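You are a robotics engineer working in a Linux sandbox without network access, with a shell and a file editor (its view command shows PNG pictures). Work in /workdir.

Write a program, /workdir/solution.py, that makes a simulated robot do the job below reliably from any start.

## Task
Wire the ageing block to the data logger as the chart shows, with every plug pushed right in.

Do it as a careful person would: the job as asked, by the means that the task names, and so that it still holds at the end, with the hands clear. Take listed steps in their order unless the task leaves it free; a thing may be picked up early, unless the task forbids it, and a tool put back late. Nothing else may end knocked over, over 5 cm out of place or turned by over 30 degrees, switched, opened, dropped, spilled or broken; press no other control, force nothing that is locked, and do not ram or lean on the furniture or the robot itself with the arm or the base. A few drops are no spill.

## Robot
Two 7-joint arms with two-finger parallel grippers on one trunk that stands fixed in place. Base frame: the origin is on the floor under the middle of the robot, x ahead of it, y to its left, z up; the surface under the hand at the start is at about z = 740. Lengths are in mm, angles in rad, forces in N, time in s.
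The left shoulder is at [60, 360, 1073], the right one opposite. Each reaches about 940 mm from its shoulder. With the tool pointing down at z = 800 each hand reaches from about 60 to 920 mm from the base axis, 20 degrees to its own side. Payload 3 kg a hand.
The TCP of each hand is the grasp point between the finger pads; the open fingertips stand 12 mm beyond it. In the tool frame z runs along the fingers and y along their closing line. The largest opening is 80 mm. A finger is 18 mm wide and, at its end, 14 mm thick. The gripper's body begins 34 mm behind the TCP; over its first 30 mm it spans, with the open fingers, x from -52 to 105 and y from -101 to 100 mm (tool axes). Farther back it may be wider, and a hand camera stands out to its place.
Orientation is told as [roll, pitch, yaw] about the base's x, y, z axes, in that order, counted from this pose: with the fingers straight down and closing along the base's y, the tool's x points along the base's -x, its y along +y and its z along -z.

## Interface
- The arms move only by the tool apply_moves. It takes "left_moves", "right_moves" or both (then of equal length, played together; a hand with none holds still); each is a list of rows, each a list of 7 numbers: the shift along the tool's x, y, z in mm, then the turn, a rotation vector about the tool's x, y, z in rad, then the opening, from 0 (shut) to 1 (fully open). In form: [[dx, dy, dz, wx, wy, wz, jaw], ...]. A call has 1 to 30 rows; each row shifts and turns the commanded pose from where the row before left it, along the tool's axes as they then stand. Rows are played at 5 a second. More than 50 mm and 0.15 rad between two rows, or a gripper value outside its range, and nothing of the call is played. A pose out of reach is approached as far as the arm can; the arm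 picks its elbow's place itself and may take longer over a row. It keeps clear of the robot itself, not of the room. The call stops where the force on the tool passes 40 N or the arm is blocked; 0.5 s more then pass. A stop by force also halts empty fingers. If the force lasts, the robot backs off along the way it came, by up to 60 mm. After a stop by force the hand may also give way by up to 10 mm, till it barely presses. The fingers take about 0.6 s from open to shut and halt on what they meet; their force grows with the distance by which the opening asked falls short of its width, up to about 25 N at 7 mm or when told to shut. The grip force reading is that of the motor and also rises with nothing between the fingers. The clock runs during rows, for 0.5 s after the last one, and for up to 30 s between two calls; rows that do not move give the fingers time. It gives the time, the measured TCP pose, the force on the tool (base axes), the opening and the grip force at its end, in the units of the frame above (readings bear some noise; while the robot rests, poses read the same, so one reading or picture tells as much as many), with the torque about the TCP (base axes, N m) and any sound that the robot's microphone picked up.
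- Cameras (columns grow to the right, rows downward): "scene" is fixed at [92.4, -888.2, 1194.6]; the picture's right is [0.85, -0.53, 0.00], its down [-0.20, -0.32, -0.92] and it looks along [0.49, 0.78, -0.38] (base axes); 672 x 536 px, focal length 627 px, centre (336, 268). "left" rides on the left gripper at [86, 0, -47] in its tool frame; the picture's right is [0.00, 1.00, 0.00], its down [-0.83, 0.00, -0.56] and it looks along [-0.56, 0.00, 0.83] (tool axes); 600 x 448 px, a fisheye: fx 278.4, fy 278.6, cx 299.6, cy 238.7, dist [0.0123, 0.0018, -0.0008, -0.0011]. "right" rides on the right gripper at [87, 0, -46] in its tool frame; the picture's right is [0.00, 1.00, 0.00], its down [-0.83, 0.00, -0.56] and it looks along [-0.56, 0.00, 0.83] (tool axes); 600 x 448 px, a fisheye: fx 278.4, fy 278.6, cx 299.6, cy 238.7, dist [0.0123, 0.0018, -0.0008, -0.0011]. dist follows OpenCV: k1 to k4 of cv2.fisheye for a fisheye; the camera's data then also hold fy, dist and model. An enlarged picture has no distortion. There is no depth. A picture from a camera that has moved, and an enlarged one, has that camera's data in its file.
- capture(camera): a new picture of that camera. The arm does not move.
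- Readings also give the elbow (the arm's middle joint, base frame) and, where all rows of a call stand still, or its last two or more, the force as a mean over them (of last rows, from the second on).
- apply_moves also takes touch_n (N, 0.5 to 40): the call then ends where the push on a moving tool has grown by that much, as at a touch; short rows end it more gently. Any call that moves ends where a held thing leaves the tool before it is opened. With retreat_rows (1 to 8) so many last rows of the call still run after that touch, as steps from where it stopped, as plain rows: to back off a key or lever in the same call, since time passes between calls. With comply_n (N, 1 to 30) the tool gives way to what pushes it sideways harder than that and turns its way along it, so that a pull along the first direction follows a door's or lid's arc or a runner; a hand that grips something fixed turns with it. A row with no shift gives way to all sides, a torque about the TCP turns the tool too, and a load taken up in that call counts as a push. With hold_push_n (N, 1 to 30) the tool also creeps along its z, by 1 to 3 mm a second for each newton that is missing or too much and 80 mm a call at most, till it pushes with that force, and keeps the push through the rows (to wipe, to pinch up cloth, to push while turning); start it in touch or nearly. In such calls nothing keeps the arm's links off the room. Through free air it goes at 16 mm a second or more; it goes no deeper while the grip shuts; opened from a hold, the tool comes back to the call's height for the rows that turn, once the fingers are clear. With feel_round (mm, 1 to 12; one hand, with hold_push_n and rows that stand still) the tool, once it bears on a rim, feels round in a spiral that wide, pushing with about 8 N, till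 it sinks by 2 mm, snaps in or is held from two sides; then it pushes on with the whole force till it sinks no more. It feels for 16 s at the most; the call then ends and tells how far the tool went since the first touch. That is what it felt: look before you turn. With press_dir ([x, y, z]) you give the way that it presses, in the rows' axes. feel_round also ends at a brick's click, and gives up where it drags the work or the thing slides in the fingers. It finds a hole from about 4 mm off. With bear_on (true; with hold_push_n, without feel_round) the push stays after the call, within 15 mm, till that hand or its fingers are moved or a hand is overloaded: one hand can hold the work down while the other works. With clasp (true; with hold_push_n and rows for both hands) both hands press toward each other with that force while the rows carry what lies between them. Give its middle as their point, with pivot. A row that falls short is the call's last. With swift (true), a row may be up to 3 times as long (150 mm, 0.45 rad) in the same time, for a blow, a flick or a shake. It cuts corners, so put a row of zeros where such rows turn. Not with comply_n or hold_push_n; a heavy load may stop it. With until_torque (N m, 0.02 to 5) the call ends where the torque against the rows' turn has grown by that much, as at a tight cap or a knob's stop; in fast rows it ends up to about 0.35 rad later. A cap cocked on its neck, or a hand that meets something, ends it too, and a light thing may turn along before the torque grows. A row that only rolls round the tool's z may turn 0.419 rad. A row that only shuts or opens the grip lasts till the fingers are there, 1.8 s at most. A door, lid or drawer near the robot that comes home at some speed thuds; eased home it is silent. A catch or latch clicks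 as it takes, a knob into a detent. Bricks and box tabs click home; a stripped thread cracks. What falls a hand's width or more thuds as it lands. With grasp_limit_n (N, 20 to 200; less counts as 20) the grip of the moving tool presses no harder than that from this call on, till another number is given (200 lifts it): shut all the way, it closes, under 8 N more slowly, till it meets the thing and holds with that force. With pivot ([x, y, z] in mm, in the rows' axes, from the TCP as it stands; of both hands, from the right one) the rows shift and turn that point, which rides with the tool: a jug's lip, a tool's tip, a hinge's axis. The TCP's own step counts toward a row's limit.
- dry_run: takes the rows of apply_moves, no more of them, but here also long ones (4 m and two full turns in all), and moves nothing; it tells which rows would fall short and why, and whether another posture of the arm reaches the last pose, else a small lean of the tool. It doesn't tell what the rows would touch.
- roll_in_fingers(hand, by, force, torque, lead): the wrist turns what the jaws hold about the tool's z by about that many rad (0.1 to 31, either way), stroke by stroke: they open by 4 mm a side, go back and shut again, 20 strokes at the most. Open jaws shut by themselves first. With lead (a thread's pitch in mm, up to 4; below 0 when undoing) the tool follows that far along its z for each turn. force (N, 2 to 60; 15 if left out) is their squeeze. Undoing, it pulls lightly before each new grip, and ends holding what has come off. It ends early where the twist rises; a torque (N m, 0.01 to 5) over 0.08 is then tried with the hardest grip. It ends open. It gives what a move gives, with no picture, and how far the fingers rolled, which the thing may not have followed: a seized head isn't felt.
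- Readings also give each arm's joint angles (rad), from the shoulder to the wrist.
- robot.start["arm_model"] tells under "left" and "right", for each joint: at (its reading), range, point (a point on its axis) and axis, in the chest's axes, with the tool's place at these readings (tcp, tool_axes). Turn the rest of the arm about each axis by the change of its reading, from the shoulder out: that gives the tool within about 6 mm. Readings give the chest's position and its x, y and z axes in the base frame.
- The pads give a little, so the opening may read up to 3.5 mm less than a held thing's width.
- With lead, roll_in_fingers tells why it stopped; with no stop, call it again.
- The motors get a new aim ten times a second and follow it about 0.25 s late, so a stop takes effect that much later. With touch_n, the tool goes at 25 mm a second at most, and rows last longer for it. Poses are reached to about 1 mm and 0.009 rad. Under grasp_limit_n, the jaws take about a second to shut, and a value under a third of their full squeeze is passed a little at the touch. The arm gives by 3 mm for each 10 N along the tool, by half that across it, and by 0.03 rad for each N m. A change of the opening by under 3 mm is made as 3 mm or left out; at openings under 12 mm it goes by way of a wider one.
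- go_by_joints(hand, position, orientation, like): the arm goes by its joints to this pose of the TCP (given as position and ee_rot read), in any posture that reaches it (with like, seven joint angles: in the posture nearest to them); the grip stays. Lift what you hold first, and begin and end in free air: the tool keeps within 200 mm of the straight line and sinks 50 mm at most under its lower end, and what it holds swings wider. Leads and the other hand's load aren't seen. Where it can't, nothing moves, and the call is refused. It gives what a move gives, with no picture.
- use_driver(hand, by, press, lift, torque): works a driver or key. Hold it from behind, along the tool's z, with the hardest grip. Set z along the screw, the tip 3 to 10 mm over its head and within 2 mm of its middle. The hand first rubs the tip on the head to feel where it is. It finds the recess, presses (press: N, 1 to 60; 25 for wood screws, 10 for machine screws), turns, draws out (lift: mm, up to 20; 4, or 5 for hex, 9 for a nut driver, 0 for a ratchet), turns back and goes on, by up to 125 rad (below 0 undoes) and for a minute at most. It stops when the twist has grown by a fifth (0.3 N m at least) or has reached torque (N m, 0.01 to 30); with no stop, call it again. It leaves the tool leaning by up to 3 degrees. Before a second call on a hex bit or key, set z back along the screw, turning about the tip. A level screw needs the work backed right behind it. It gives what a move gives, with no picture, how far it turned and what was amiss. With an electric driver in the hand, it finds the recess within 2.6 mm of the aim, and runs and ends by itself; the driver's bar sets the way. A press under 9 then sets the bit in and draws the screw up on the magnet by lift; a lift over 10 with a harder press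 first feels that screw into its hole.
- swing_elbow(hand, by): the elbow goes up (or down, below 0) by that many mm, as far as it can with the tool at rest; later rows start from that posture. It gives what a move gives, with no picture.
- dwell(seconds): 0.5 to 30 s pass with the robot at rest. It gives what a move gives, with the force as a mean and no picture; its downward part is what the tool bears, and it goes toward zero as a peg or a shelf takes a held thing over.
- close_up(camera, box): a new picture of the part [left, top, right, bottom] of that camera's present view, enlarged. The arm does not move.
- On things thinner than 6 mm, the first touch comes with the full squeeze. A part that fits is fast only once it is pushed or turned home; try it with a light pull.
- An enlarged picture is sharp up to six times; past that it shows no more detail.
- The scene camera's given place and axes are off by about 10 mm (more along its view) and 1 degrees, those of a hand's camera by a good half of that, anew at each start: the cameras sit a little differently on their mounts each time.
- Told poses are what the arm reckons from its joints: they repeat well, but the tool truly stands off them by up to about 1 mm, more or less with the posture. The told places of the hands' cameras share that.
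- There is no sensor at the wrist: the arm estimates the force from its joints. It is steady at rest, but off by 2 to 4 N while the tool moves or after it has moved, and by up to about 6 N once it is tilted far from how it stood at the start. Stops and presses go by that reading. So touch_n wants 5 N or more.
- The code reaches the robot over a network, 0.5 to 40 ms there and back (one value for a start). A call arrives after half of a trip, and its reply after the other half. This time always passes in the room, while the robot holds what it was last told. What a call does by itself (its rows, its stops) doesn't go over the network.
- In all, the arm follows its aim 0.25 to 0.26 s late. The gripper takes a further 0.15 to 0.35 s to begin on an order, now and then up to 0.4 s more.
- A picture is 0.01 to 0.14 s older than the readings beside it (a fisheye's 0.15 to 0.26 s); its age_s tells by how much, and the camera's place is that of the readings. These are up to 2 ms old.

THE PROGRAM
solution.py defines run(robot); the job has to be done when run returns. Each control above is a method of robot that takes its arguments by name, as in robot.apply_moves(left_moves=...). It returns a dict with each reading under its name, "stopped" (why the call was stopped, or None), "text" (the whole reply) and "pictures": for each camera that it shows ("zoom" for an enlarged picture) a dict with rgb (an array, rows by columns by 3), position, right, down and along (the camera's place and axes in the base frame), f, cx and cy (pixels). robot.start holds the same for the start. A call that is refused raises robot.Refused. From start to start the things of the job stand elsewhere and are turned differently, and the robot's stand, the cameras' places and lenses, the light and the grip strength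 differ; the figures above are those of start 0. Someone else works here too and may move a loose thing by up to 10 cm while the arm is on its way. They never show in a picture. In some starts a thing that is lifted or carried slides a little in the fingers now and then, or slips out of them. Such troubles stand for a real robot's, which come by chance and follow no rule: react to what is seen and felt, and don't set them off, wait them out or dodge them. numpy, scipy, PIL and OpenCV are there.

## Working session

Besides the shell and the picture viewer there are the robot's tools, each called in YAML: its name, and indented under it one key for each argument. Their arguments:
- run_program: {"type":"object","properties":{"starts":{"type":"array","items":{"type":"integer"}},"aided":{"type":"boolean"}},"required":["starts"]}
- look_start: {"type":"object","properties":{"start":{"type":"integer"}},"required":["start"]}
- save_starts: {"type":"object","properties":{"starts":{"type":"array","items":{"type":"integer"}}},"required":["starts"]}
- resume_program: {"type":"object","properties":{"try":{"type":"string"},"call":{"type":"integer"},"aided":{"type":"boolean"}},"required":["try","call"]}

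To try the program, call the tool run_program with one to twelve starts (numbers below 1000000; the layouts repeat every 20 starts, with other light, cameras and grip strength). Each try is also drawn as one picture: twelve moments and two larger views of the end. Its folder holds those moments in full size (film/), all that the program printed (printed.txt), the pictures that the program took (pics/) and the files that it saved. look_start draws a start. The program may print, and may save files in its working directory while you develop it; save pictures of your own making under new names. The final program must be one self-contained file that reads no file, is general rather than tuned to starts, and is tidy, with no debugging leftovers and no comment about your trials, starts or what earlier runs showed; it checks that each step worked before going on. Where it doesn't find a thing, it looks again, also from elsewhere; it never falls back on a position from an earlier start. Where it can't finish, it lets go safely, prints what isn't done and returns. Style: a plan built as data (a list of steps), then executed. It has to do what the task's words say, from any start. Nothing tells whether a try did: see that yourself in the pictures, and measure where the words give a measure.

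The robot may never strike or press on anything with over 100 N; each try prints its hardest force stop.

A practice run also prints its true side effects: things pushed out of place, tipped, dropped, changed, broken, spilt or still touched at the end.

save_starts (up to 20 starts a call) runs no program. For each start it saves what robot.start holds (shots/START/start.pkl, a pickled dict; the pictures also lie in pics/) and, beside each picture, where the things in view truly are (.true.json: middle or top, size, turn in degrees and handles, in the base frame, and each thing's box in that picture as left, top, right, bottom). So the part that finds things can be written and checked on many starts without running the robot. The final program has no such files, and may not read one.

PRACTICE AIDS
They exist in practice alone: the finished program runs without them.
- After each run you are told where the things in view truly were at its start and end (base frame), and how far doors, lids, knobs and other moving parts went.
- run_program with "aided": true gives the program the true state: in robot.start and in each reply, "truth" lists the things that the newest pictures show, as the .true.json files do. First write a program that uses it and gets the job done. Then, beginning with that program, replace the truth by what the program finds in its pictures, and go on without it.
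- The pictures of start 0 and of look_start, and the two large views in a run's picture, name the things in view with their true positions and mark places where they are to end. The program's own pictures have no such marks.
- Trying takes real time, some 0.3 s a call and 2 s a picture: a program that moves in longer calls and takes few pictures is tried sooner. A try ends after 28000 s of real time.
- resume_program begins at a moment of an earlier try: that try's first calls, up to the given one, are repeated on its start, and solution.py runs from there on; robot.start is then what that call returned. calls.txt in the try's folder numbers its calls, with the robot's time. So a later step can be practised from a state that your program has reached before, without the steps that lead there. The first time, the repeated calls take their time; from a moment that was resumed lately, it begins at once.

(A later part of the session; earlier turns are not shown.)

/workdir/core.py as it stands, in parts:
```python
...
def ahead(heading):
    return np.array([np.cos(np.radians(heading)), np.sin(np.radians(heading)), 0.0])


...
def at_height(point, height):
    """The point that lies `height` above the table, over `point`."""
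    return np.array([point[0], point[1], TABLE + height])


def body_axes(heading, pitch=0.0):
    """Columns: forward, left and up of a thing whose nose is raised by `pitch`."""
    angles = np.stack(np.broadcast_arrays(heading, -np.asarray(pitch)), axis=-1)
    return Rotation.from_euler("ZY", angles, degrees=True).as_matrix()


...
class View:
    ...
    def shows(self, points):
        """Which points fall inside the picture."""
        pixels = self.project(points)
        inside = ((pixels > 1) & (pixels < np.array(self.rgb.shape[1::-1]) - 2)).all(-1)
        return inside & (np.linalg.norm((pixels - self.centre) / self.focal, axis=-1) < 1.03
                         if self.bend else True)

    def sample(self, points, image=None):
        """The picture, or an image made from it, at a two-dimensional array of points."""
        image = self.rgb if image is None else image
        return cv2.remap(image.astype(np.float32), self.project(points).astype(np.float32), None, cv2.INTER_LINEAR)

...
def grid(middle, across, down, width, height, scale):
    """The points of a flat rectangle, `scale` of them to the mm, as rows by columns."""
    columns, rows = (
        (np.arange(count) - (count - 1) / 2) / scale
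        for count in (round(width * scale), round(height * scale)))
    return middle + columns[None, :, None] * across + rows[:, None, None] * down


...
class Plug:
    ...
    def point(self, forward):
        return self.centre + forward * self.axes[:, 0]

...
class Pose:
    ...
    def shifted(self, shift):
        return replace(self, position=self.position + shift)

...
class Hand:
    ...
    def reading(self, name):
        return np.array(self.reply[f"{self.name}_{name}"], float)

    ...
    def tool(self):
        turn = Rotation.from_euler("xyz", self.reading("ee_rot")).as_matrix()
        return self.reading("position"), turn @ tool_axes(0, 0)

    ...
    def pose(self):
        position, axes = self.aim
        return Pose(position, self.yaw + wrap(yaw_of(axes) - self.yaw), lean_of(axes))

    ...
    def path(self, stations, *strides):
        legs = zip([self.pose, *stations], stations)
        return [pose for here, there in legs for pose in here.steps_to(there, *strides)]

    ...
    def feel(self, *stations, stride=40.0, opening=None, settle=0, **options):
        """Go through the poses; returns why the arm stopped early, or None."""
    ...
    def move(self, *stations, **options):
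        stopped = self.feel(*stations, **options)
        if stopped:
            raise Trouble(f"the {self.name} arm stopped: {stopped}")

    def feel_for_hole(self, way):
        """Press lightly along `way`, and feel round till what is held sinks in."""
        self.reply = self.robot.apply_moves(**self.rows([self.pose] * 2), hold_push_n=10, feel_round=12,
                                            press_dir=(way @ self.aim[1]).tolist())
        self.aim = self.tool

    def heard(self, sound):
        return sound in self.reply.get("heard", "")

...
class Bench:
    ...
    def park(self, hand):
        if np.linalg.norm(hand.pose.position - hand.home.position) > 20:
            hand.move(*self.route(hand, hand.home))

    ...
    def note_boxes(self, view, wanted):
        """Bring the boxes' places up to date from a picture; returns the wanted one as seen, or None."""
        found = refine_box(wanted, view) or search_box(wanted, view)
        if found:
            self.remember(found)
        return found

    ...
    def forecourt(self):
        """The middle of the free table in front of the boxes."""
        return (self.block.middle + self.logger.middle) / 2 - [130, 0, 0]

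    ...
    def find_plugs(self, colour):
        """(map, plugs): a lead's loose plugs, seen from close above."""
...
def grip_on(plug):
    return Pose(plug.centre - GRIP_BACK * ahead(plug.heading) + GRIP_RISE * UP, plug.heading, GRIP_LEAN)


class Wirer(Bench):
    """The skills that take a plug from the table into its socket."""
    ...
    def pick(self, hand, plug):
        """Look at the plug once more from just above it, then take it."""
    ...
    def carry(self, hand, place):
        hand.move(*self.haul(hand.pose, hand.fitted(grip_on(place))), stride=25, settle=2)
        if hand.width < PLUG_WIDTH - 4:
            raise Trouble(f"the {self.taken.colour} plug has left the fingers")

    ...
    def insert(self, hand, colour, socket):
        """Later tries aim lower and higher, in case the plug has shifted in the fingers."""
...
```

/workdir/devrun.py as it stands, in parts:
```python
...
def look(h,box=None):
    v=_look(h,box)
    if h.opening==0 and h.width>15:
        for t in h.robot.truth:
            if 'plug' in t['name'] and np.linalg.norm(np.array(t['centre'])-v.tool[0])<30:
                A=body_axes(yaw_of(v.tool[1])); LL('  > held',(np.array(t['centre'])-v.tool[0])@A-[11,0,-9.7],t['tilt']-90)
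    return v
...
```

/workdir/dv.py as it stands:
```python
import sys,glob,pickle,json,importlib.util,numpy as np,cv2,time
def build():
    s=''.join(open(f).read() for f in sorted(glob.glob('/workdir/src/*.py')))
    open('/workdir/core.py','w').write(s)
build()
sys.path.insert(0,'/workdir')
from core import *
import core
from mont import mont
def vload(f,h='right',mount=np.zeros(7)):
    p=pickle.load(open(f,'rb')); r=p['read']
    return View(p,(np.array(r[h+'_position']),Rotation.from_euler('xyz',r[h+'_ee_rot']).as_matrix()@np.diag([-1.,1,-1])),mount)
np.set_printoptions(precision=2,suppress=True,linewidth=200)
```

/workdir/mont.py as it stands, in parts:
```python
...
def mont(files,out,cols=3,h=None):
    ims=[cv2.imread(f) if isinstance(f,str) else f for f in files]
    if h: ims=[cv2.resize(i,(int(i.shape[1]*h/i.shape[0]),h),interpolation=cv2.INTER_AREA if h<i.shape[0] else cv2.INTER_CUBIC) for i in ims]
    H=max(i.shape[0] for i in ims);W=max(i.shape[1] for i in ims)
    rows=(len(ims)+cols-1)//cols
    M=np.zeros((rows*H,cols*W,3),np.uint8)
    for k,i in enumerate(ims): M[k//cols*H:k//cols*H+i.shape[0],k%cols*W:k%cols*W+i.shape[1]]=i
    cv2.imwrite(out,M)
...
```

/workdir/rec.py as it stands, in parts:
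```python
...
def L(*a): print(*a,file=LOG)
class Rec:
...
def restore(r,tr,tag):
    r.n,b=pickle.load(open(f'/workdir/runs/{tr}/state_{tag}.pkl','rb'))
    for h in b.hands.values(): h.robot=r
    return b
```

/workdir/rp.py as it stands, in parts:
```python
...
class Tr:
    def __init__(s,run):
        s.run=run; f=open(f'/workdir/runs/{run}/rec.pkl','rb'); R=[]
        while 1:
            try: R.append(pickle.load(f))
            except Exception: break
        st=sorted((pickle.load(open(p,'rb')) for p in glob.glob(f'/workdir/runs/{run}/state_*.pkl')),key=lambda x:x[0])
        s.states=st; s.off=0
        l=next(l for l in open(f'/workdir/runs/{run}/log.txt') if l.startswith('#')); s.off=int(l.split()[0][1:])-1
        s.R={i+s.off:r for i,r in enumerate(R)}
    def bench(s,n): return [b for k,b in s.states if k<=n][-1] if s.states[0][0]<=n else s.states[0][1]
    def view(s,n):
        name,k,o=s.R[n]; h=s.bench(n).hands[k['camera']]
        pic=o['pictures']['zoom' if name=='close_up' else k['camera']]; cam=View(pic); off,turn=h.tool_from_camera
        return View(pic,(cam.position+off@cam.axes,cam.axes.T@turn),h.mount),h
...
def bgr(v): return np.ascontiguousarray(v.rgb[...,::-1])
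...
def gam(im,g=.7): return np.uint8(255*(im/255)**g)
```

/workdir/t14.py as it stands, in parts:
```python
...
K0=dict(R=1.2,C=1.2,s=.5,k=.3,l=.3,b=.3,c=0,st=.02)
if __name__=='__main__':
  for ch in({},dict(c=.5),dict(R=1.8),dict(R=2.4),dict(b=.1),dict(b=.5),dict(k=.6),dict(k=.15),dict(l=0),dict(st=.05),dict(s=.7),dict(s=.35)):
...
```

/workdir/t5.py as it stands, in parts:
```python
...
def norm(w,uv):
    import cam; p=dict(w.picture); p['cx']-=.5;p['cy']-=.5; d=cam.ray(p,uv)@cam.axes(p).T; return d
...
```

View /workdir/runs/026_start10/film.png

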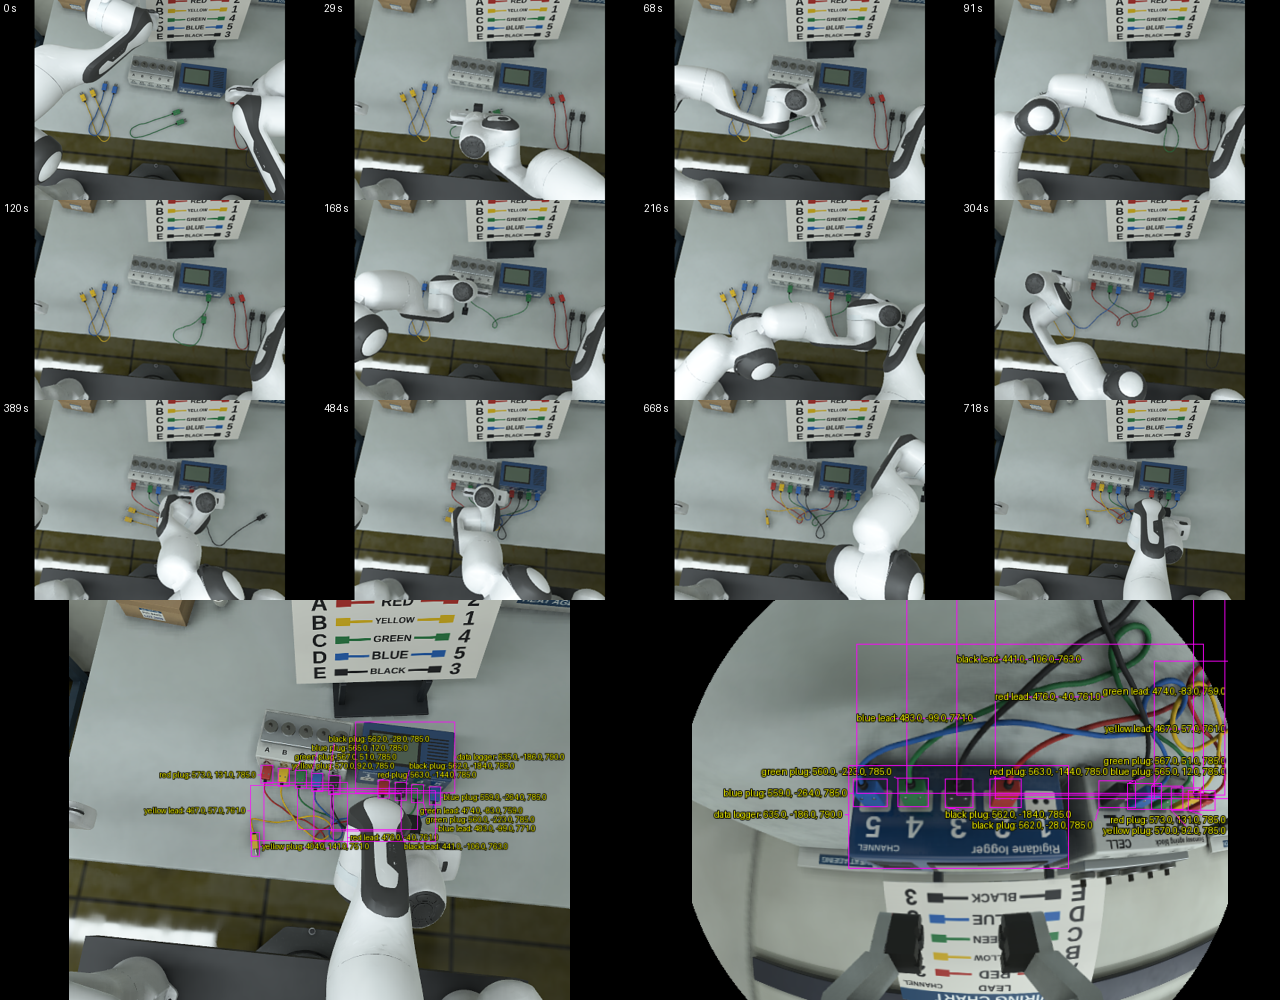

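```bash
cd /workdir && sed -i 's/ | cut -c1/; s\/; the commanded pose is now the measured one\/\/; s\/stopped in row [0-9]* ([a-z]* hand): \/\/; s\/array\/\/g'"'"' | cut -c1/; s/s\/, \/,\/g'"'"'; s/s\/, \/,\/g; s/' lg && cat lg && ./lg 026_start10 236 270 200; ./lg 026_start0 38 110 230 | grep -v "dry\|capture"
```

```text
#!/bin/bash
# lg run from to
sed -n "$2,$3p" /workdir/runs/$1/log.txt | sed 's/stopped in row \([0-9]*\) ([a-z]* hand): the force on the tool changed.*/TOUCH\1/; s/stopped in row \([0-9]*\) ([a-z]* hand): the force on the tool passed its limit at \([0-9]*\).*/FORCE\2/; s/, /,/g; s/; the commanded pose is now the measured one//; s/stopped in row [0-9]* ([a-z]* hand): //; s/array//g' | cut -c1-${4:-170}
#204 insert/carry r 18 [480.2,-180.2,866.2] [0,-20,-2] F [-1.0,-0.2,-0.7] w 20.8  
#205 connect/insert capture right
  > held [ 0.  -0.5 -0.5] 4
#206 connect/insert r 14 [518.3,-182.7,794.5] [0,-20,-2] F [0.2,-0.9,-0.6] w 20.8  
#207 insert/feel_for_hole r 2 [534.4,-182.9,793.9] [1,-19,-1] F [1.3,1.4,0.4] w 20.8 it sank and bears again,or is held from two sides 
#208 insert/push_home r 3 [534.5,-182.9,794.1] [0,-18,-1] F [-12.7,0.9,3.2] w 20.8  
#209 insert/push_home r 3 [534.7,-182.9,794.2] [0,-18,-1] F [-24.7,-0.7,5.3] w 20.8  
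#210 insert/push_home r 3 [540.0,-182.4,793.6] [0,-18,-1] F [-26.0,0.4,5.0] w 20.8  
#211 insert/push_home r 3 [544.5,-182.8,793.5] [0,-19,-1] F [-20.6,0.4,4.7] w 20.8  
#212 insert/push_home r 2 [547.0,-183.2,793.5] [0,-19,-1] F [-17.3,1.2,1.9] w 20.8  
#213 insert/push_home r 2 [549.1,-183.4,793.5] [0,-19,-1] F [-16.4,1.6,1.7] w 20.8  
#214 insert/push_home r 2 [550.7,-183.3,793.6] [0,-19,-1] F [-17.5,1.4,1.0] w 20.8  
#215 connect/insert r 6 [526.2,-183.2,794.4] [0,-20,-1] F [1.0,1.4,-1.1] w 20.8  
#216 insert/carry r 7 [483.7,-181.5,864.1] [0,-20,-2] F [-1.4,-0.4,-1.6] w 20.8  
#217 connect/insert capture right
  > held [-0.6 -0.1  0.2] 4
#218 connect/insert r 14 [534.2,-183.0,801.7] [0,-20,-2] F [0.5,0.1,-0.7] w 20.8  
#219 insert/feel_for_hole r 2 [540.7,-180.3,809.7] [-4,-20,0] F [-9.2,2.3,-5.0] w 20.8  
#220 connect/insert r 6 [512.3,-180.4,810.8] [0,-21,-1] F [1.3,0.2,-0.2] w 20.8  
#221 insert/carry r 6 [495.6,-182.6,865.0] [0,-20,-2] F [0.8,-1.1,-0.8] w 20.8  
#222 connect/insert capture right
  > held [-0.5 -0.2 -0.4] 4
#223 connect/insert r 15 [533.5,-182.7,788.4] [0,-20,-2] F [1.0,-0.6,-0.9] w 20.8  
#224 insert/feel_for_hole r 2 [545.4,-183.0,791.7] [0,-21,-1] F [-2.0,2.9,1.1] w 20.8 it sank and bears again,or is held from two sides 
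#225 insert/push_home r 3 [545.4,-183.0,791.9] [0,-21,-1] F [-13.5,3.4,2.3] w 20.8  
#226 insert/push_home r 3 [548.5,-183.0,792.4] [0,-21,-1] F [-18.9,1.6,4.3] w 20.8  
#227 insert/push_home r 3 [551.6,-183.0,792.1] [0,-21,-1] F [-19.1,1.7,4.3] w 20.8  
#228 insert/push_home r 3 [553.8,-182.9,791.6] [0,-21,-1] F [-18.0,2.6,4.0] w 20.8  
#229 insert/push_home r 3 [556.5,-183.2,791.6] [0,-21,-1] F [-18.6,3.3,4.0] w 20.8  
#230 insert/push_home r 2 [558.9,-183.3,791.8] [0,-21,-1] F [-17.1,1.7,2.3] w 20.8  
#231 insert/push_home r 2 [561.9,-183.3,791.7] [0,-21,-1] F [-18.3,1.1,4.9] w 20.8  
#232 connect/insert r 6 [537.9,-183.0,791.3] [0,-22,-1] F [-0.9,-0.6,-0.2] w 21.2  
!! connect black 3: the black plug did not snap into socket 3
#233 attempt/recover l 1 [370.5,469.2,1018.7] [0,0,0] F [-0.6,-0.7,-0.8] w 79.6  
#234 attempt/recover r 2 [517.8,-182.9,790.8] [-1,-22,-1] F [1.2,-0.1,-1.1] w 20.8  
== ('connect','green','4')
#36 find_plugs/map_round r 10 [559.2,-150.8,973.6] [0,15,0] F [-0.6,0.5,-0.8] w 80.1  
  > pull right (([ 567. ,-111.8, 753.5]),21,0) (([441.7,-45.6,770. ]),90,0)
#39 draw_out/pull r 4 [566.0,-111.2,838.7] [0,0,21] F [0.5,0.2,0.5] w 16.1  
#40 draw_out/pull r 6 [566.6,-111.4,773.9] [0,0,21] F [0.7,1.5,-0.4] w 16.1  
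#41 draw_out/pull r 5 [567.3,-111.5,756.7] [0,0,21] F [1.2,-0.5,1.5] w 16.1 TOUCH5
#42 pull/set_opening r 5 [566.8,-112.3,756.8] [0,0,21] F [1.3,-0.1,2.0] w 0.0  
#43 pull/lay_down r 2 [566.6,-112.2,781.6] [0,0,21] F [1.7,0.1,-0.8] w 0.0  
#44 pull/lay_down r 5 [567.2,-111.8,757.3] [0,0,21] F [0.5,-0.7,1.2] w 0.0  
#45 lay_down/set_opening r 5 [567.1,-111.6,756.9] [0,0,21] F [0.2,0.1,2.4] w 8.4  
#46 pull/lay_down r 3 [566.5,-111.9,806.6] [0,0,21] F [0.6,-0.4,-0.4] w 8.8  
#48 find_plugs/map_round r 7 [485.9,-76.6,972.9] [0,15,1] F [0.2,0.2,-0.6] w 79.8  
#50 manages/park r 11 [369.9,-469.9,1019.5] [1,0,0] F [0.2,0.7,-0.6] w 79.8  
  > pick left (([ 503.1,-126.7, 746.5]),-119)
#52 fetch/pick l 19 [505.4,-119.8,839.0] [0,-20,-119] F [0.5,-1.8,0.5] w 29.0  
#54 fetch/pick l 4 [506.4,-121.1,780.4] [0,-20,-119] F [1.3,-2.0,1.2] w 29.0  
#55 fetch/pick l 6 [507.6,-120.0,755.7] [0,-20,-120] F [0.8,-0.7,1.2] w 29.0  
#56 pick/set_opening l 5 [507.7,-120.0,755.6] [0,-20,-120] F [1.0,-0.7,1.2] w 21.3  
#57 insert/carry l 22 [528.1,-156.3,864.9] [0,-20,-69] F [0.6,-1.6,0.7] w 21.3  ['left hand out of reach,approached as far as the arm can: row 13 (row 13: joint 1,2 at its end (1 is at the shoulder); short by 8.0 mm and 0.122 rad)
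!! connect green 4: the left arm stopped: it fell short
#58 attempt/recover l 3 [520.3,-137.6,864.9] [0,-20,-69] F [2.3,-0.8,-0.5] w 21.3  
  > put_down left (([ 503.9,-126.5, 746.5]),-120)
#59 put_down/carry l 10 [507.4,-120.7,865.0] [0,-20,-119] F [1.9,-1.5,-0.5] w 21.3  
#60 put_down/lay_down l 6 [507.8,-120.6,782.2] [0,-20,-120] F [1.7,-0.8,0.9] w 21.3  
#61 put_down/lay_down l 6 [507.6,-120.9,757.2] [0,-20,-120] F [1.2,-1.3,0.3] w 21.3  
#62 lay_down/set_opening l 5 [507.6,-120.8,757.3] [0,-20,-120] F [1.4,-1.4,0.5] w 30.4  
#63 put_down/lay_down l 3 [507.5,-120.3,806.8] [0,-20,-120] F [0.8,-1.1,-1.1] w 30.4  
#64 attempt/recover l 7 [507.2,-121.0,906.5] [0,-20,-119] F [0.4,-1.7,-1.6] w 30.4  
#65 attempt/recover r 1 [370.3,-470.1,1020.0] [0,0,0] F [0.8,-0.1,0.2] w 79.8  
#66 relocate/park l 17 [369.0,469.8,1020.3] [0,0,0] F [1.1,-2.3,0.4] w 30.4  
#67 recover/relocate r 12 [512.4,-153.9,888.9] [0,-38,-10] F [3.1,-0.9,-0.6] w 79.8  
#70 find_plugs/map_round r 10 [516.2,-126.6,972.5] [0,15,0] F [0.0,0.3,-0.3] w 79.8  
#72 manages/park r 10 [370.0,-469.5,1019.2] [0,0,0] F [1.3,0.0,-0.6] w 79.8  
  > pull left (([ 536.7,-108.7, 753.5]),-96,0) (([417.6,-77. ,770. ]),-55,0)
#74 draw_out/pull l 16 [537.1,-108.6,838.1] [0,0,-96] F [0.3,-0.4,0.3] w 16.4  
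#75 draw_out/pull l 6 [536.3,-108.4,772.8] [0,0,-96] F [1.7,-1.1,0.8] w 16.4  
#76 draw_out/pull l 4 [536.4,-109.0,753.4] [0,0,-96] F [1.7,-1.7,1.2] w 16.4  
#77 pull/set_opening l 5 [536.4,-108.9,753.4] [0,0,-96] F [1.9,-1.3,0.7] w 2.8  
#78 draw_out/pull l 11 [417.7,-77.2,770.1] [0,0,-55] F [0.6,-1.0,0.2] w 2.8  
#79 pull/lay_down l 1 [417.6,-77.5,782.2] [0,0,-55] F [0.9,-1.0,1.5] w 2.8  
#80 pull/lay_down l 6 [417.9,-77.0,757.3] [0,0,-55] F [0.4,-2.1,2.5] w 2.8  
#81 lay_down/set_opening l 5 [417.9,-77.1,757.4] [0,0,-55] F [2.2,-1.5,1.8] w 11.9  
#82 pull/lay_down l 3 [418.4,-76.9,806.7] [0,0,-55] F [0.7,-1.6,0.7] w 11.9  
#83 manages/park l 15 [369.1,469.5,1020.6] [0,0,0] F [0.9,-0.4,1.1] w 11.9  
#85 find_plugs/map_round r 12 [467.3,-98.5,972.6] [0,15,0] F [1.2,-0.4,0.2] w 79.8  
!! connect green 4: the green lead lies where the hand gets at neither plug nor cord
#87 attempt/recover l 1 [369.3,469.2,1020.5] [0,0,0] F [0.2,-0.8,0.8] w 11.9  
#88 attempt/recover r 1 [467.5,-98.4,972.7] [0,15,0] F [1.2,-0.7,0.2] w 79.8  
#89 recover/relocate r 10 [514.0,-153.5,889.9] [0,-38,-11] F [3.1,-1.7,-0.6] w 79.8  
#92 find_plugs/map_round r 10 [426.8,-122.3,974.1] [0,15,0] F [1.1,0.2,-0.7] w 79.8  
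!! connect green 4: the green lead lies where the hand gets at neither plug nor cord
#94 attempt/recover l 1 [369.4,469.3,1020.5] [0,0,0] F [0.8,-0.5,0.3] w 11.9  
#95 attempt/recover r 1 [426.8,-122.2,974.0] [0,15,0] F [1.3,0.4,-0.7] w 79.8  
#96 recover/relocate r 10 [514.7,-154.0,889.5] [0,-38,-11] F [3.2,-1.0,-0.2] w 79.8  
!! FAILED ('connect','green','4')
!! plugged  strayed 1 real 218 cpu 14
```

```bash
cd /workdir && cat > t15.py <<'EOF'
from rp import *
T=Tr('026_start0')
print(T.R[51][1], T.R[51][2]['text']); print(T.R[57][2]['text'][-700:]); print(T.R[56][2]['left_joint angles'],T.R[57][2]['left_joint angles'])
m=T.R[0][2]['arm_model']['left']; print(m)
ims=[gam(bgr(T.view(n)[0])) for n in (37,86,93)]
T=Tr('026_start10'); ims+=[gam(bgr(T.view(n)[0])) for n in (205,217,222)]
mont(ims,'v/m.png',3,448)
EOF
python t15.py
```

```text
{'left_moves': [[-68.48320889062035, -295.31729467576014, 89.05717577585204, 0.09213226343853821, -0.15926664536036717, 1.0374215383939829, 1.0], [-269.32330528205324, -90.2895482651823, 138.36975716447688, 0.26955811568326615, -0.15848668826200113, 1.0060038288176667, 1.0], [29.07171218268186, -1.3893256466774582e-14, 79.8738727668022, 0.0, 0.0, 0.0, 1.0], [-37.211791593832736, 0.0, -102.23855714150679, 0.0, 0.0, 0.0, 1.0], [-19.47008308270549, -36.97725080435168, 7.08653070079474, 0.0, 0.0, 0.0, 1.0], [-38.3422922004672, 22.86333740314109, 13.955453074507226, -0.3237365188184581, -1.6189207980764985e-17, -0.88945877530656, 1.0], [-39.84328693973042, -19.74409728638074, 14.5017704813892, -0.3237365188184583, -1.618920798076499e-17, -0.8894587753065606, 1.0], [-142.78381604902222, 28.97908266591375, 51.969058976784964, 0.0, 0.0, 0.0, 1.0], [24.04401607579449, 0.0, 66.0603912412493, 0.0, 0.0, 0.0, 1.0]]} every row is in reach
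.859, -1.721, -1.559, 1.768, -1.81, 1.276, 0.288]
left_elbow: [382.9, 368.0, 1026.0]
left hand out of reach, approached as far as the arm can: row 13 (row 13: joint 1, 2 at its end (1 is at the shoulder); short by 8.0 mm and 0.122 rad)
right_position: [370.3, -470.0, 1020.0]
right_ee_rot: [0.006, 0.007, -0.006]
right_force: [-0.5, -0.1, 0.2]
right_ft_torque: [-0.04, 0.01, -0.07]
right_gripper_width: 79.8
right_grip_force: 0.0
right_joint angles: [-2.208, 1.443, 2.072, 2.695, -1.056, 1.665, 0.552]
right_elbow: [-65.0, -651.1, 1151.9]
left joints allow a turn about the tool's z of: [3.84, -1.745]
chest position: [0.1, 0.0, 1073.1]
chest axes: [[1.0, 0.0, 0.0], [0.0, 1.0, 0.0], [0.0, 0.0, 1.0]]
[2.855, -1.574, -1.878, 1.707, -1.368, 1.0, -0.768] [2.859, -1.721, -1.559, 1.768, -1.81, 1.276, 0.288]
{'at': [0.31608, 0.22602, 0.0946, 1.63485, -0.02199, 1.28194, 0.41417], 'range': [[-2.86234, 2.86234], [-1.72788, 1.72788], [-2.86234, 2.86234], [0.10472, 3.03687], [-2.86234, 2.86234], [-0.57596, 3.12414], [-3.64774, 2.07694]], 'point': [[60.0, 360.0, 0.0], [60.0, 360.0, 0.0], [127.3, 338.0, 308.0], [201.0, 305.7, 289.6], [560.1, 149.7, 259.2], [560.1, 149.7, 259.2], [640.7, 114.2, 152.1]], 'axis': [[0.0, 0.0, -1.0], [0.3108, 0.9505, 0.0], [-0.213, 0.0697, -0.9746], [0.3969, 0.9176, -0.0212], [-0.8774, 0.386, 0.285], [0.4027, 0.9153, 0.0], [0.0002, -0.0001, 1.0]], 'slides': [False, False, False, False, False, False, False], 'tcp': [640.6, 114.3, 52.1], 'tool_axes': [[-1.0, 0.0003, 0.0002], [0.0003, 1.0, 0.0001], [-0.0002, 0.0001, -1.0]]}
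```

View /workdir/v/m.png

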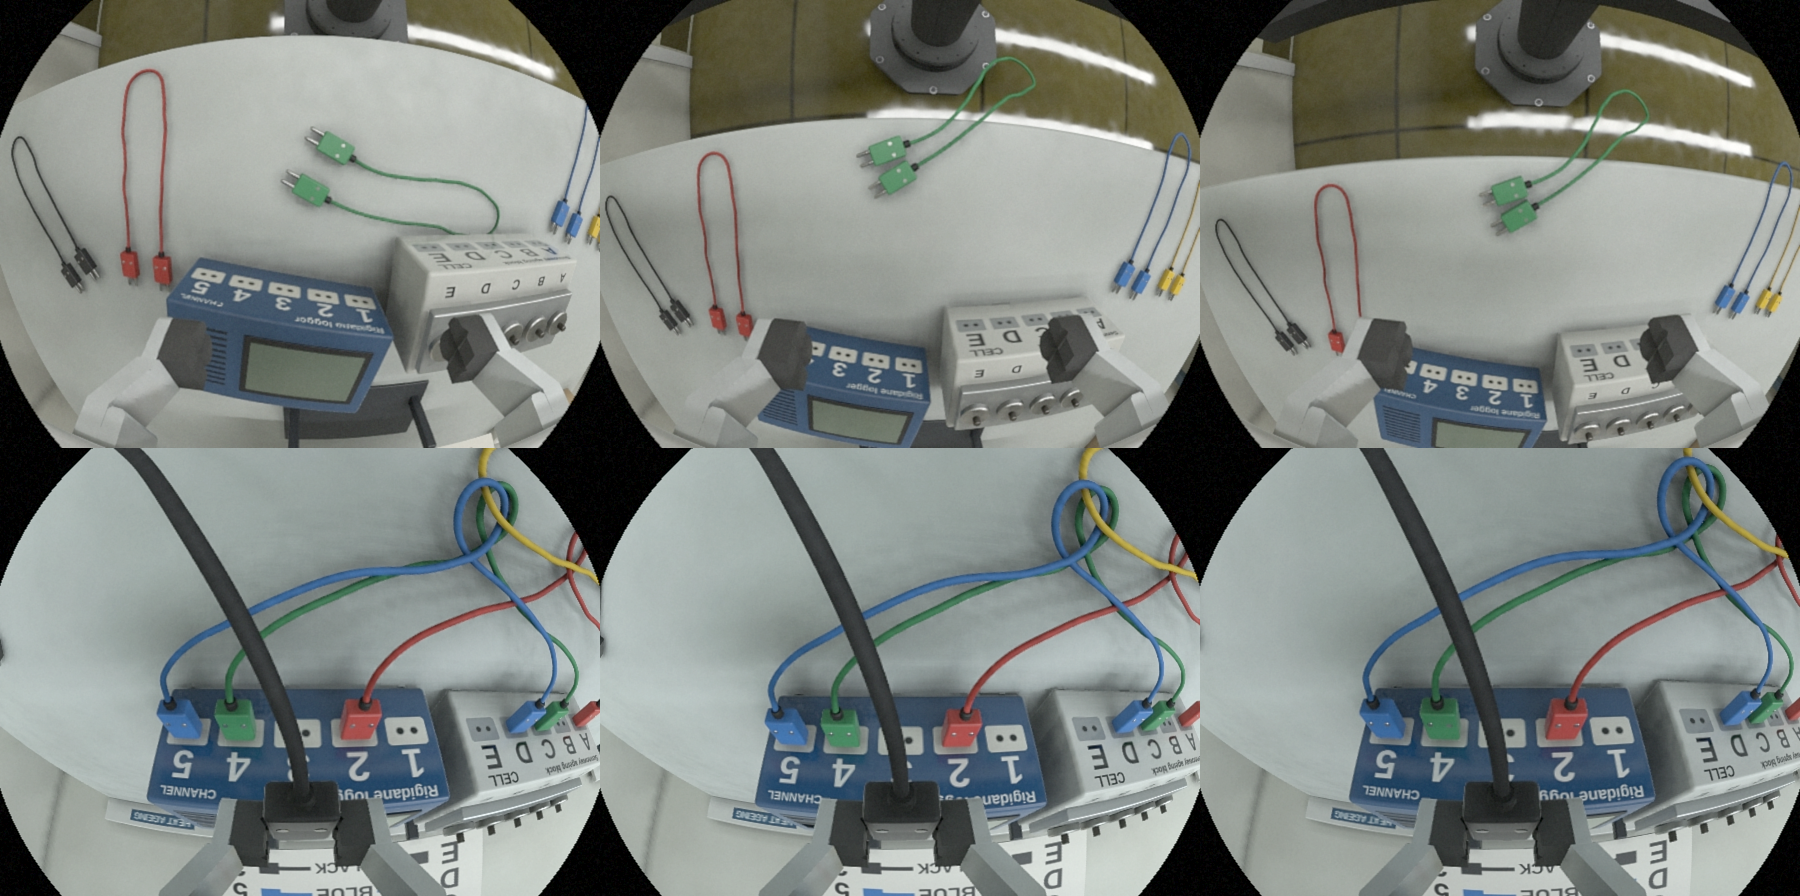

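```bash
cd /workdir && cat > t16.py <<'EOF'
from rp import *
T=Tr(sys.argv[1]); last={}
for n,(name,k,o) in T.R.items():
    if name not in('apply_moves','go_by_joints'): continue
    h=k.get('hand') or ('left' if 'left_moves' in k else 'right')
    q=np.array(o[h+'_joint angles'])
    if h not in last or np.abs(q-last[h])[:3].max()>float(sys.argv[2]):
        print(n,h[0],np.int32(o[h+'_position']),np.int32(np.degrees(o[h+'_ee_rot']))[1:],q.round(1),np.int32(o[h+'_elbow']),round(o['time_s'])); last[h]=q
    if n>int(sys.argv[3]): break
EOF
python t16.py 026_start0 .3 60 | sort -s -k2,2
```

```text
2 l [ 459  480 1000] [24  0] [-0.  -0.1 -0.2  2.3 -0.1  1.3 -0.2] [ 123  378 1393] 5
6 l [421   0 949] [-31   0] [-0.  -0.   0.8  2.5 -1.   0.5  1.7] [ 117  301 1389] 9
8 l [572 -66 930] [ -8 -24] [-0.   0.6  0.8  1.8 -0.7  0.8  0.7] [ 295  309 1292] 14
10 l [468  42 890] [-37   2] [ 2.   0.6 -1.3  2.6 -0.4 -0.1  1.3] [  50  150 1323] 17
12 l [ 517 -156  889] [-38 -10] [ 1.6  0.7 -0.8  2.  -0.3  0.1  1.2] [ 117  109 1274] 20
14 l [ 370  470 1020] [0 0] [ 0.8 -1.2 -1.   2.7 -0.9  1.4  0.4] [ -91  600 1236] 24
29 l [601 305 973] [14  0] [ 2.1 -0.8 -1.8  1.9 -0.7  1.4  0.6] [ 242  523 1288] 48
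31 l [ 370  469 1020] [0 0] [ 0.7 -1.2 -1.   2.7 -0.9  1.4  0.4] [ -93  593 1243] 52
52 l [ 505 -119  839] [ -19 -119] [ 2.9 -1.3 -1.9  1.8 -1.1  0.9 -0.8] [ 380  371 1134] 81
57 l [ 528 -156  864] [-19 -68] [ 2.9 -1.7 -1.6  1.8 -1.8  1.3  0.3] [ 382  368 1026] 88
61 l [ 507 -120  757] [ -19 -119] [ 2.9 -1.6 -1.9  1.7 -1.4  1.  -0.8] [ 385  372 1047] 95
1 r [ 369 -470 1019] [0 0] [-0.2 -0.7 -0.2  2.8 -0.1  1.  -0.2] [ -68 -353 1373] 2
15 r [ 460 -479 1000] [24  0] [-0.1 -0.  -0.1  2.3 -0.1  1.3 -0.2] [ 125 -377 1393] 26
17 r [421   0 949] [-31   0] [-0.2 -0.   1.1  2.5 -1.   0.5  1.7] [ 115 -300 1389] 29
19 r [573 -63 929] [-7 24] [-0.5  0.5  1.   2.1 -0.7  0.7  0.5] [ 261 -385 1329] 35
21 r [467  45 889] [-38   1] [ 0.1  0.4  0.7  2.3 -1.6  0.6  2.1] [ 226 -283 1344] 37
23 r [ 520 -153  889] [-37 -10] [-0.9  0.5  1.3  2.5 -1.9  0.8  2.1] [ 233 -449 1335] 40
25 r [ 427  -68 1049] [-55   0] [-1.3  0.6  2.2  2.7 -1.7  1.1  2. ] [ 159 -487 1357] 42
27 r [ 370 -469 1019] [0 0] [-2.3  1.4  2.1  2.7 -1.   1.6  0.5] [ -75 -638 1177] 46
33 r [ 601 -434  973] [14  0] [-1.3  1.1  1.5  1.9 -1.   1.6  0.5] [ 210 -608 1222] 54
36 r [ 559 -150  973] [14  0] [-0.9  1.   1.5  1.9 -0.9  1.5  1. ] [ 302 -513 1230] 57
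40 r [ 566 -111  773] [ 0 20] [-0.7  1.2  1.2  2.  -1.4  1.1  0.9] [ 347 -492 1152] 61
48 r [485 -76 972] [14  0] [-0.8  1.   1.6  2.1 -0.8  1.4  1.2] [ 308 -491 1240] 73
50 r [ 369 -469 1019] [0 0] [-2.2  1.4  2.1  2.7 -1.1  1.7  0.5] [ -66 -651 1151] 76
```

```bash
cd /workdir && cat > ov.py <<'EOF'
"""ov.py run [n...]: rectified overhead maps (x up, y left) of find_plugs pictures"""
from rp import *
def flat(T,n,W=620,H=400):
    v,h=T.view(n); b=T.bench(n)
    c=at_height((b.forecourt[0]+20,v.position[1]),3)
    P=grid(c,np.array([0,-1,0]),np.array([-1,0,0]),W,H,1)
    im=gam(np.uint8(np.clip(v.sample(P)*v.shows(P)[...,None],0,255))[...,::-1].copy())
    cv2.putText(im,f'{T.run[4:]} #{n} y0={c[1]:.0f} x0={c[0]:.0f}',(4,H-6),0,.55,(0,0,255),2)
    return im,lambda p:(int(W/2-(p[1]-c[1])),int(H/2-(p[0]-c[0])))
if __name__=='__main__':
    ims=[]
    for a in sys.argv[1:]:
        run,_,ns=a.partition(':'); T=Tr(run)
        lines=open(f'runs/{run}/log.txt').read().split('\n')
        N=[int(x) for x in ns.split(',')] if ns else [int(l.split()[0][1:]) for l in lines if 'find_plugs/map_round capture' in l]
        for n in N:
            im,px=flat(T,n)
            i=next(i for i,l in enumerate(lines) if l.startswith(f'#{n} '))
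            for l in lines[i+1:]:
                if 'map_round capture' in l: break
                if l.startswith('  > ') and 'held' not in l:
                    import re
                    pts=[[float(x) for x in m.split(',')] for m in re.findall(r'\[([^\]]*)\]',l)]
                    for p in pts: cv2.circle(im,px(p),4,(255,0,255) if 'pull' in l else (255,255,0),1)
                    if len(pts)>1: cv2.line(im,px(pts[0]),px(pts[1]),(255,0,255),1)
            ims.append(im)
    mont(ims,'v/m.png',3)
EOF
grep "find_plugs/map_round capture" runs/026_start10/log.txt | cut -d' ' -f1 | tr '\n' ' '; python ov.py 026_start10:$(grep "find_plugs/map_round capture" runs/026_start10/log.txt | cut -d' ' -f1 | tr -d '#' | sed -n '2,4p;6,7p;13,19p' | paste -sd,)
```

```text
#39 #60 #73 #88 #108 #126 #141 #160 #178 #197 #245 #263 #284 #304 #316 #329 #344 #357 #360 #364 #367 #378 #381 #385 #388 #399 #402 #406 #409 
```

View /workdir/v/m.png

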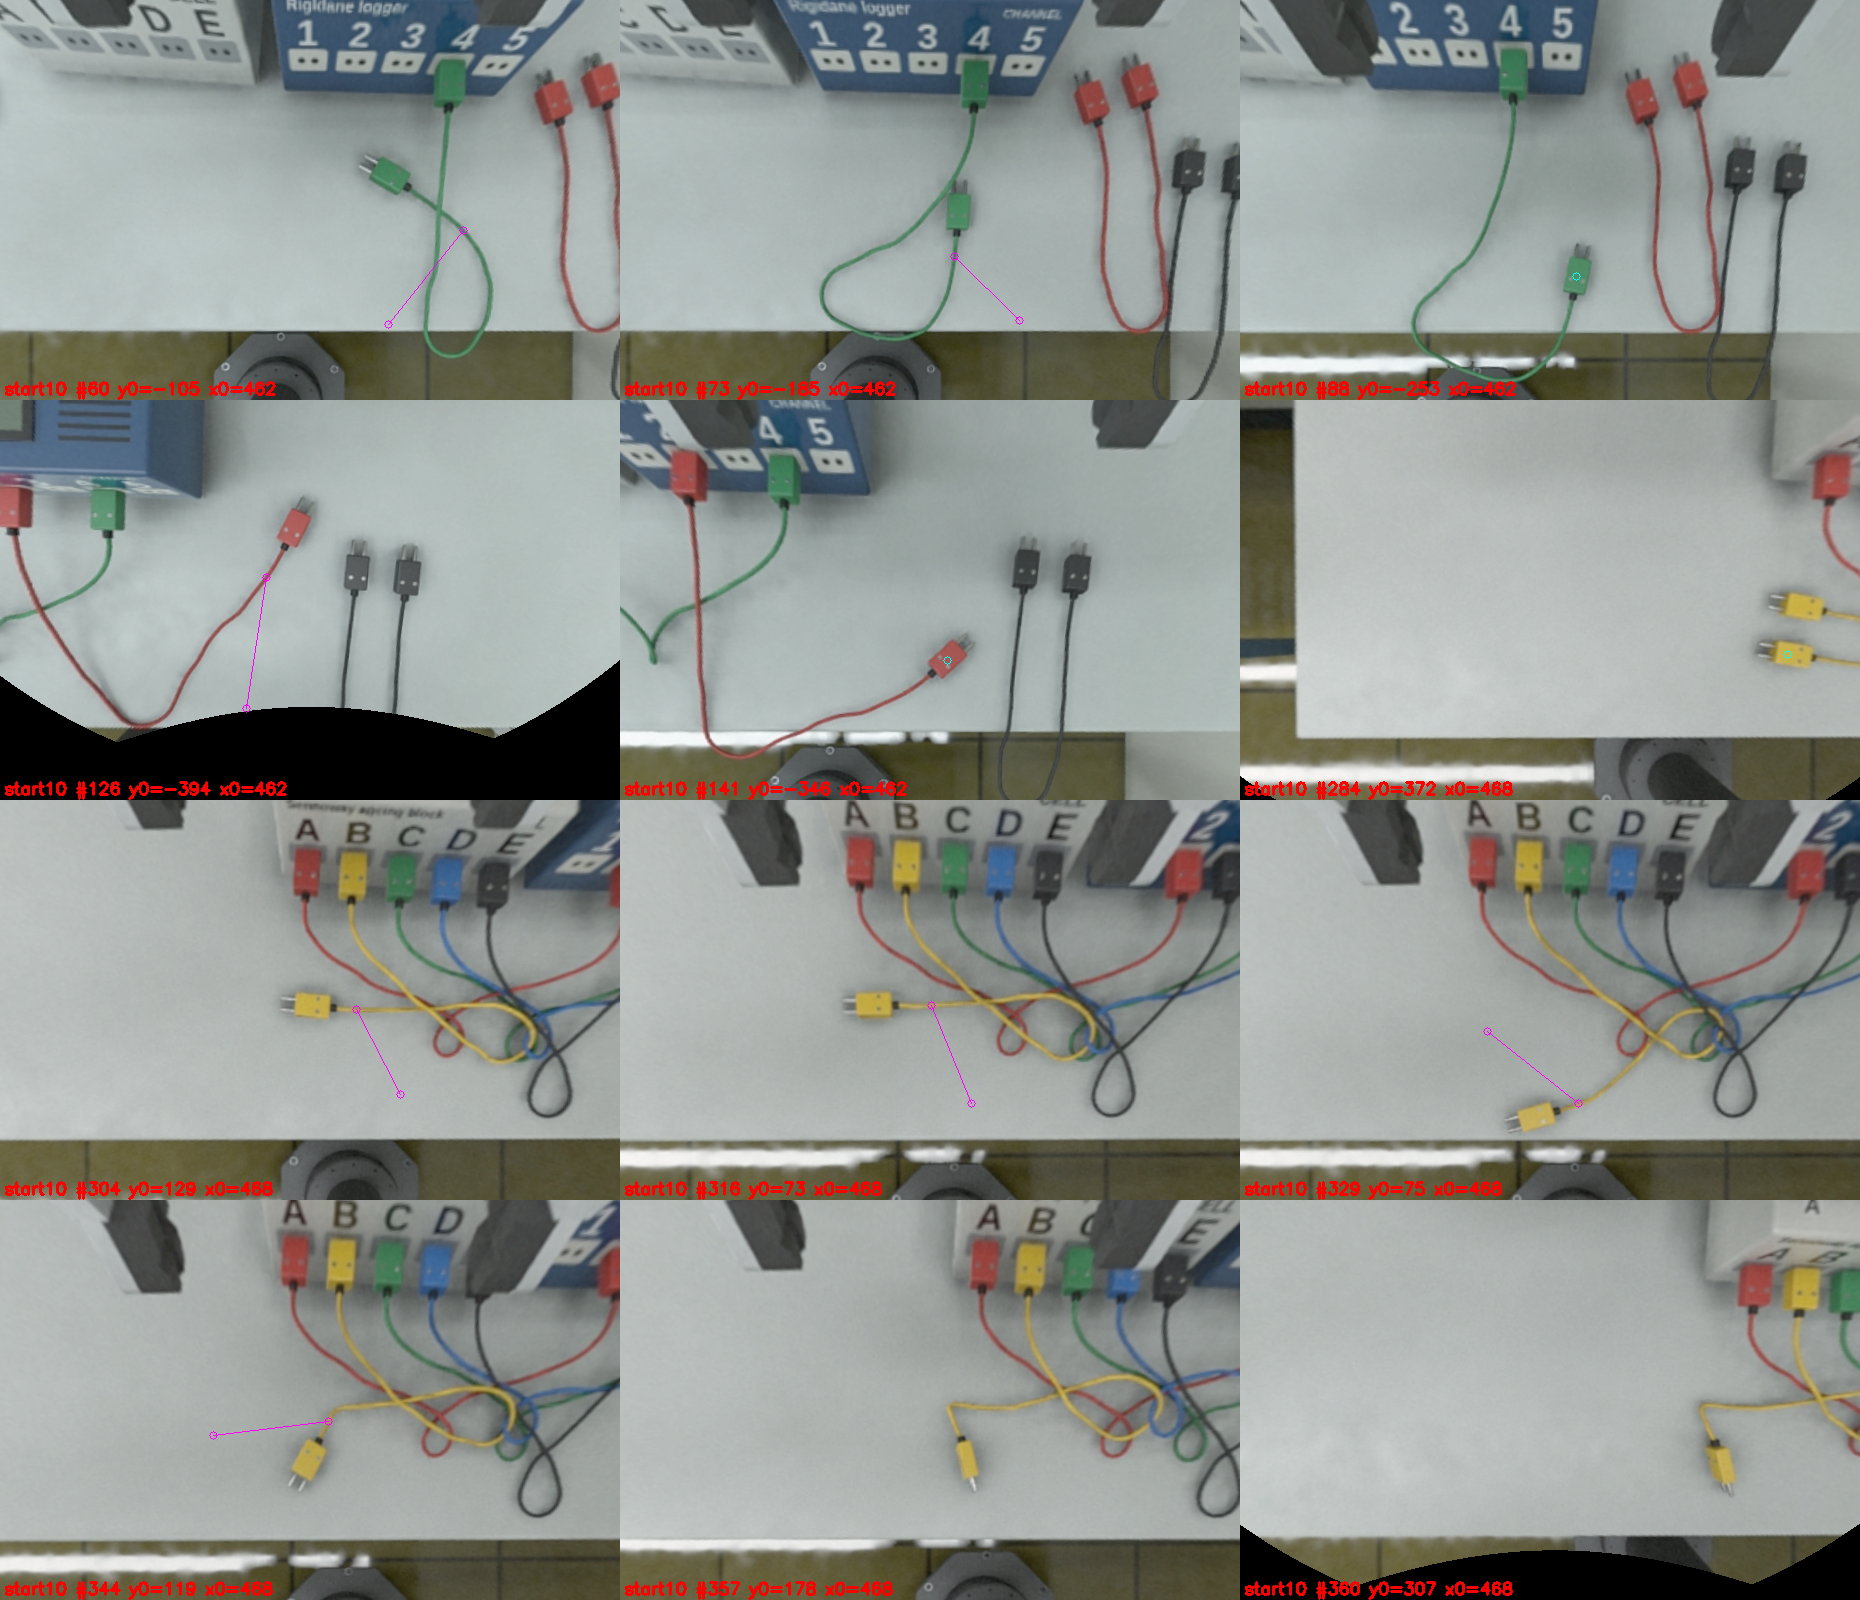

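```bash
cd /workdir
cat > solution.py <<'EOF'
import sys; sys.path.insert(0,'/workdir')
from devrun import *
def tp(r,h):
    P=[t for t in r.truth if 'plug' in t['name'] and np.linalg.norm(np.array(t['centre'])-h.tool[0])<30]
    lg=[t for t in r.truth if t['name']=='data logger']
    g=[float(round((np.array(lg[0]['centre'])-p['centre'])@ahead(lg[0]['yaw']+90)-73,1)) for p in P if lg]
    return [(t['centre'],t['yaw'],t['tilt']) for t in P+lg],'TRUEGAP',g
def run(robot):
    r=Rec(robot); b=Wirer(r); b0=restore(r,'022_start10',0); b.__dict__.update(b0.__dict__)
    h=b.hands['left']; b.park(h)
    o=r.go_by_joints(hand='left',position=h.reading('position').tolist(),orientation=h.reading('ee_rot').tolist(),like=[-2.0,1.3,2.0,2.5,-1.0,1.6,0.5])
    L(o['text'][:600]); h.reply=o; h.aim=h.tool
    table,plugs=b.find_plugs('red'); h=b.hands['right']
    b.pick(h,plugs[0])
    b.carry(h,b.seat('3',gap=60)); b.note_boxes(h.look(),b.logger)
    for dl in (5,-5,9,-9,13):
        h.move(grip_on(b.seat('3',gap=60)).at(110),stride=20,settle=2); b.note_boxes(h.look(),b.logger)
        seat=b.seat('3'); way=ahead(seat.heading); tips=seat.point(32)
        def at(g,d):
            p=grip_on(seat); R=body_axes(seat.heading,d)@body_axes(seat.heading).T
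            return Pose(tips-g*way+R@(p.position-tips),p.yaw,p.lean+d)
        h.move(at(35,dl),stride=15); h.move(at(20,dl),stride=5,settle=1)
        h.feel_for_hole(way); L('DL',dl,(tips-h.tool[0])@way-39)
        p0=h.pose
        for k in (4,6,8,10):
            h.feel(p0.shifted(k*way),stride=4,settle=1); L('    T',h.reading('ft_torque'))
            if h.heard('snap'): break
        v=h.look(); L(tp(r,h))
        h.feel(h.pose.shifted(-40*way),stride=6)
EOF
```

```text
(no output)
```

resume_program:
  try: "022_start10"
  call: 34
  aided: true

```text
start 10: the program crashed; ended at 58 s after 0 calls; force stops 0; side effects: none; picture: runs/027_start10/film.png
truly, at the start (base frame, mm): red lead middle [432.0, -389.0, 742.0]; red plug middle [560.0, -343.0, 746.0], turned -71.0 degrees; red plug middle [577.0, -390.0, 746.0], turned -71.0 degrees; yellow lead middle [397.0, 279.0, 743.0]; yellow plug middle [503.0, 371.0, 746.0], turned -58.0 degrees; yellow plug middle [529.0, 328.0, 747.0], turned -58.0 degrees; green lead middle [393.0, 29.0, 742.0]; green plug middle [474.0, -86.0, 746.0], turned -155.0 degrees; green plug middle [429.0, -107.0, 746.0], turned -155.0 degrees; blue lead middle [426.0, 273.0, 745.0]; blue plug middle [568.0, 276.0, 746.0], turned -93.0 degrees; blue plug middle [558.0, 225.0, 746.0], turned -96.0 degrees; black lead middle [354.0, -451.0, 740.0]; black plug middle [495.0, -440.0, 746.0], turned -96.0 degrees; black plug middle [490.0, -490.0, 746.0], turned -96.0 degrees; ageing block middle [640.0, 47.0, 800.0], turned -94.0 degrees
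truly, at the end (base frame, mm): red lead middle [432.0, -389.0, 742.0]; red plug middle [560.0, -343.0, 746.0], turned -71.0 degrees; red plug middle [577.0, -390.0, 746.0], turned -71.0 degrees; yellow lead middle [397.0, 279.0, 743.0]; yellow plug middle [503.0, 371.0, 746.0], turned -58.0 degrees; yellow plug middle [529.0, 328.0, 747.0], turned -58.0 degrees; green lead middle [393.0, 29.0, 742.0]; green plug middle [474.0, -86.0, 746.0], turned -155.0 degrees; green plug middle [429.0, -107.0, 746.0], turned -155.0 degrees; blue lead middle [426.0, 273.0, 745.0]; blue plug middle [568.0, 276.0, 746.0], turned -93.0 degrees; blue plug middle [558.0, 225.0, 746.0], turned -96.0 degrees; black lead middle [354.0, -451.0, 740.0]; black plug middle [495.0, -440.0, 746.0], turned -96.0 degrees; black plug middle [490.0, -490.0, 746.0], turned -96.0 degrees; data logger middle [624.0, -185.0, 790.0], turned -92.0 degrees
Traceback (most recent call last):
  File "solution.py", line 9, in run
    r=Rec(robot); b=Wirer(r); b0=restore(r,'022_start10',0); b.__dict__.update(b0.__dict__)
                    ~~~~~^^^
  File "/workdir/core.py", line 1030, in __init__
    super().__init__(robot)
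    ~~~~~~~~~~~~~~~~^^^^^^^
  File "/workdir/core.py", line 813, in __init__
    self.hands = {name: Hand(robot, name) for name in ("left", "right")}
                        ~~~~^^^^^^^^^^^^^
  File "/workdir/core.py", line 704, in __init__
    camera, (position, axes) = View(robot.start["pictures"][name]), self.tool
                                    ~~~~~~~~~~~~~~~~~~~~~~~^^^^^^
KeyError: 'left'
```

```bash
cd /workdir && sed -i "s/b=Wirer(r); b0=restore(r,'022_start10',0); b.__dict__.update(b0.__dict__)/b=restore(r,'022_start10',0); b.snags=[]/" solution.py
```

```text
(no output)
```

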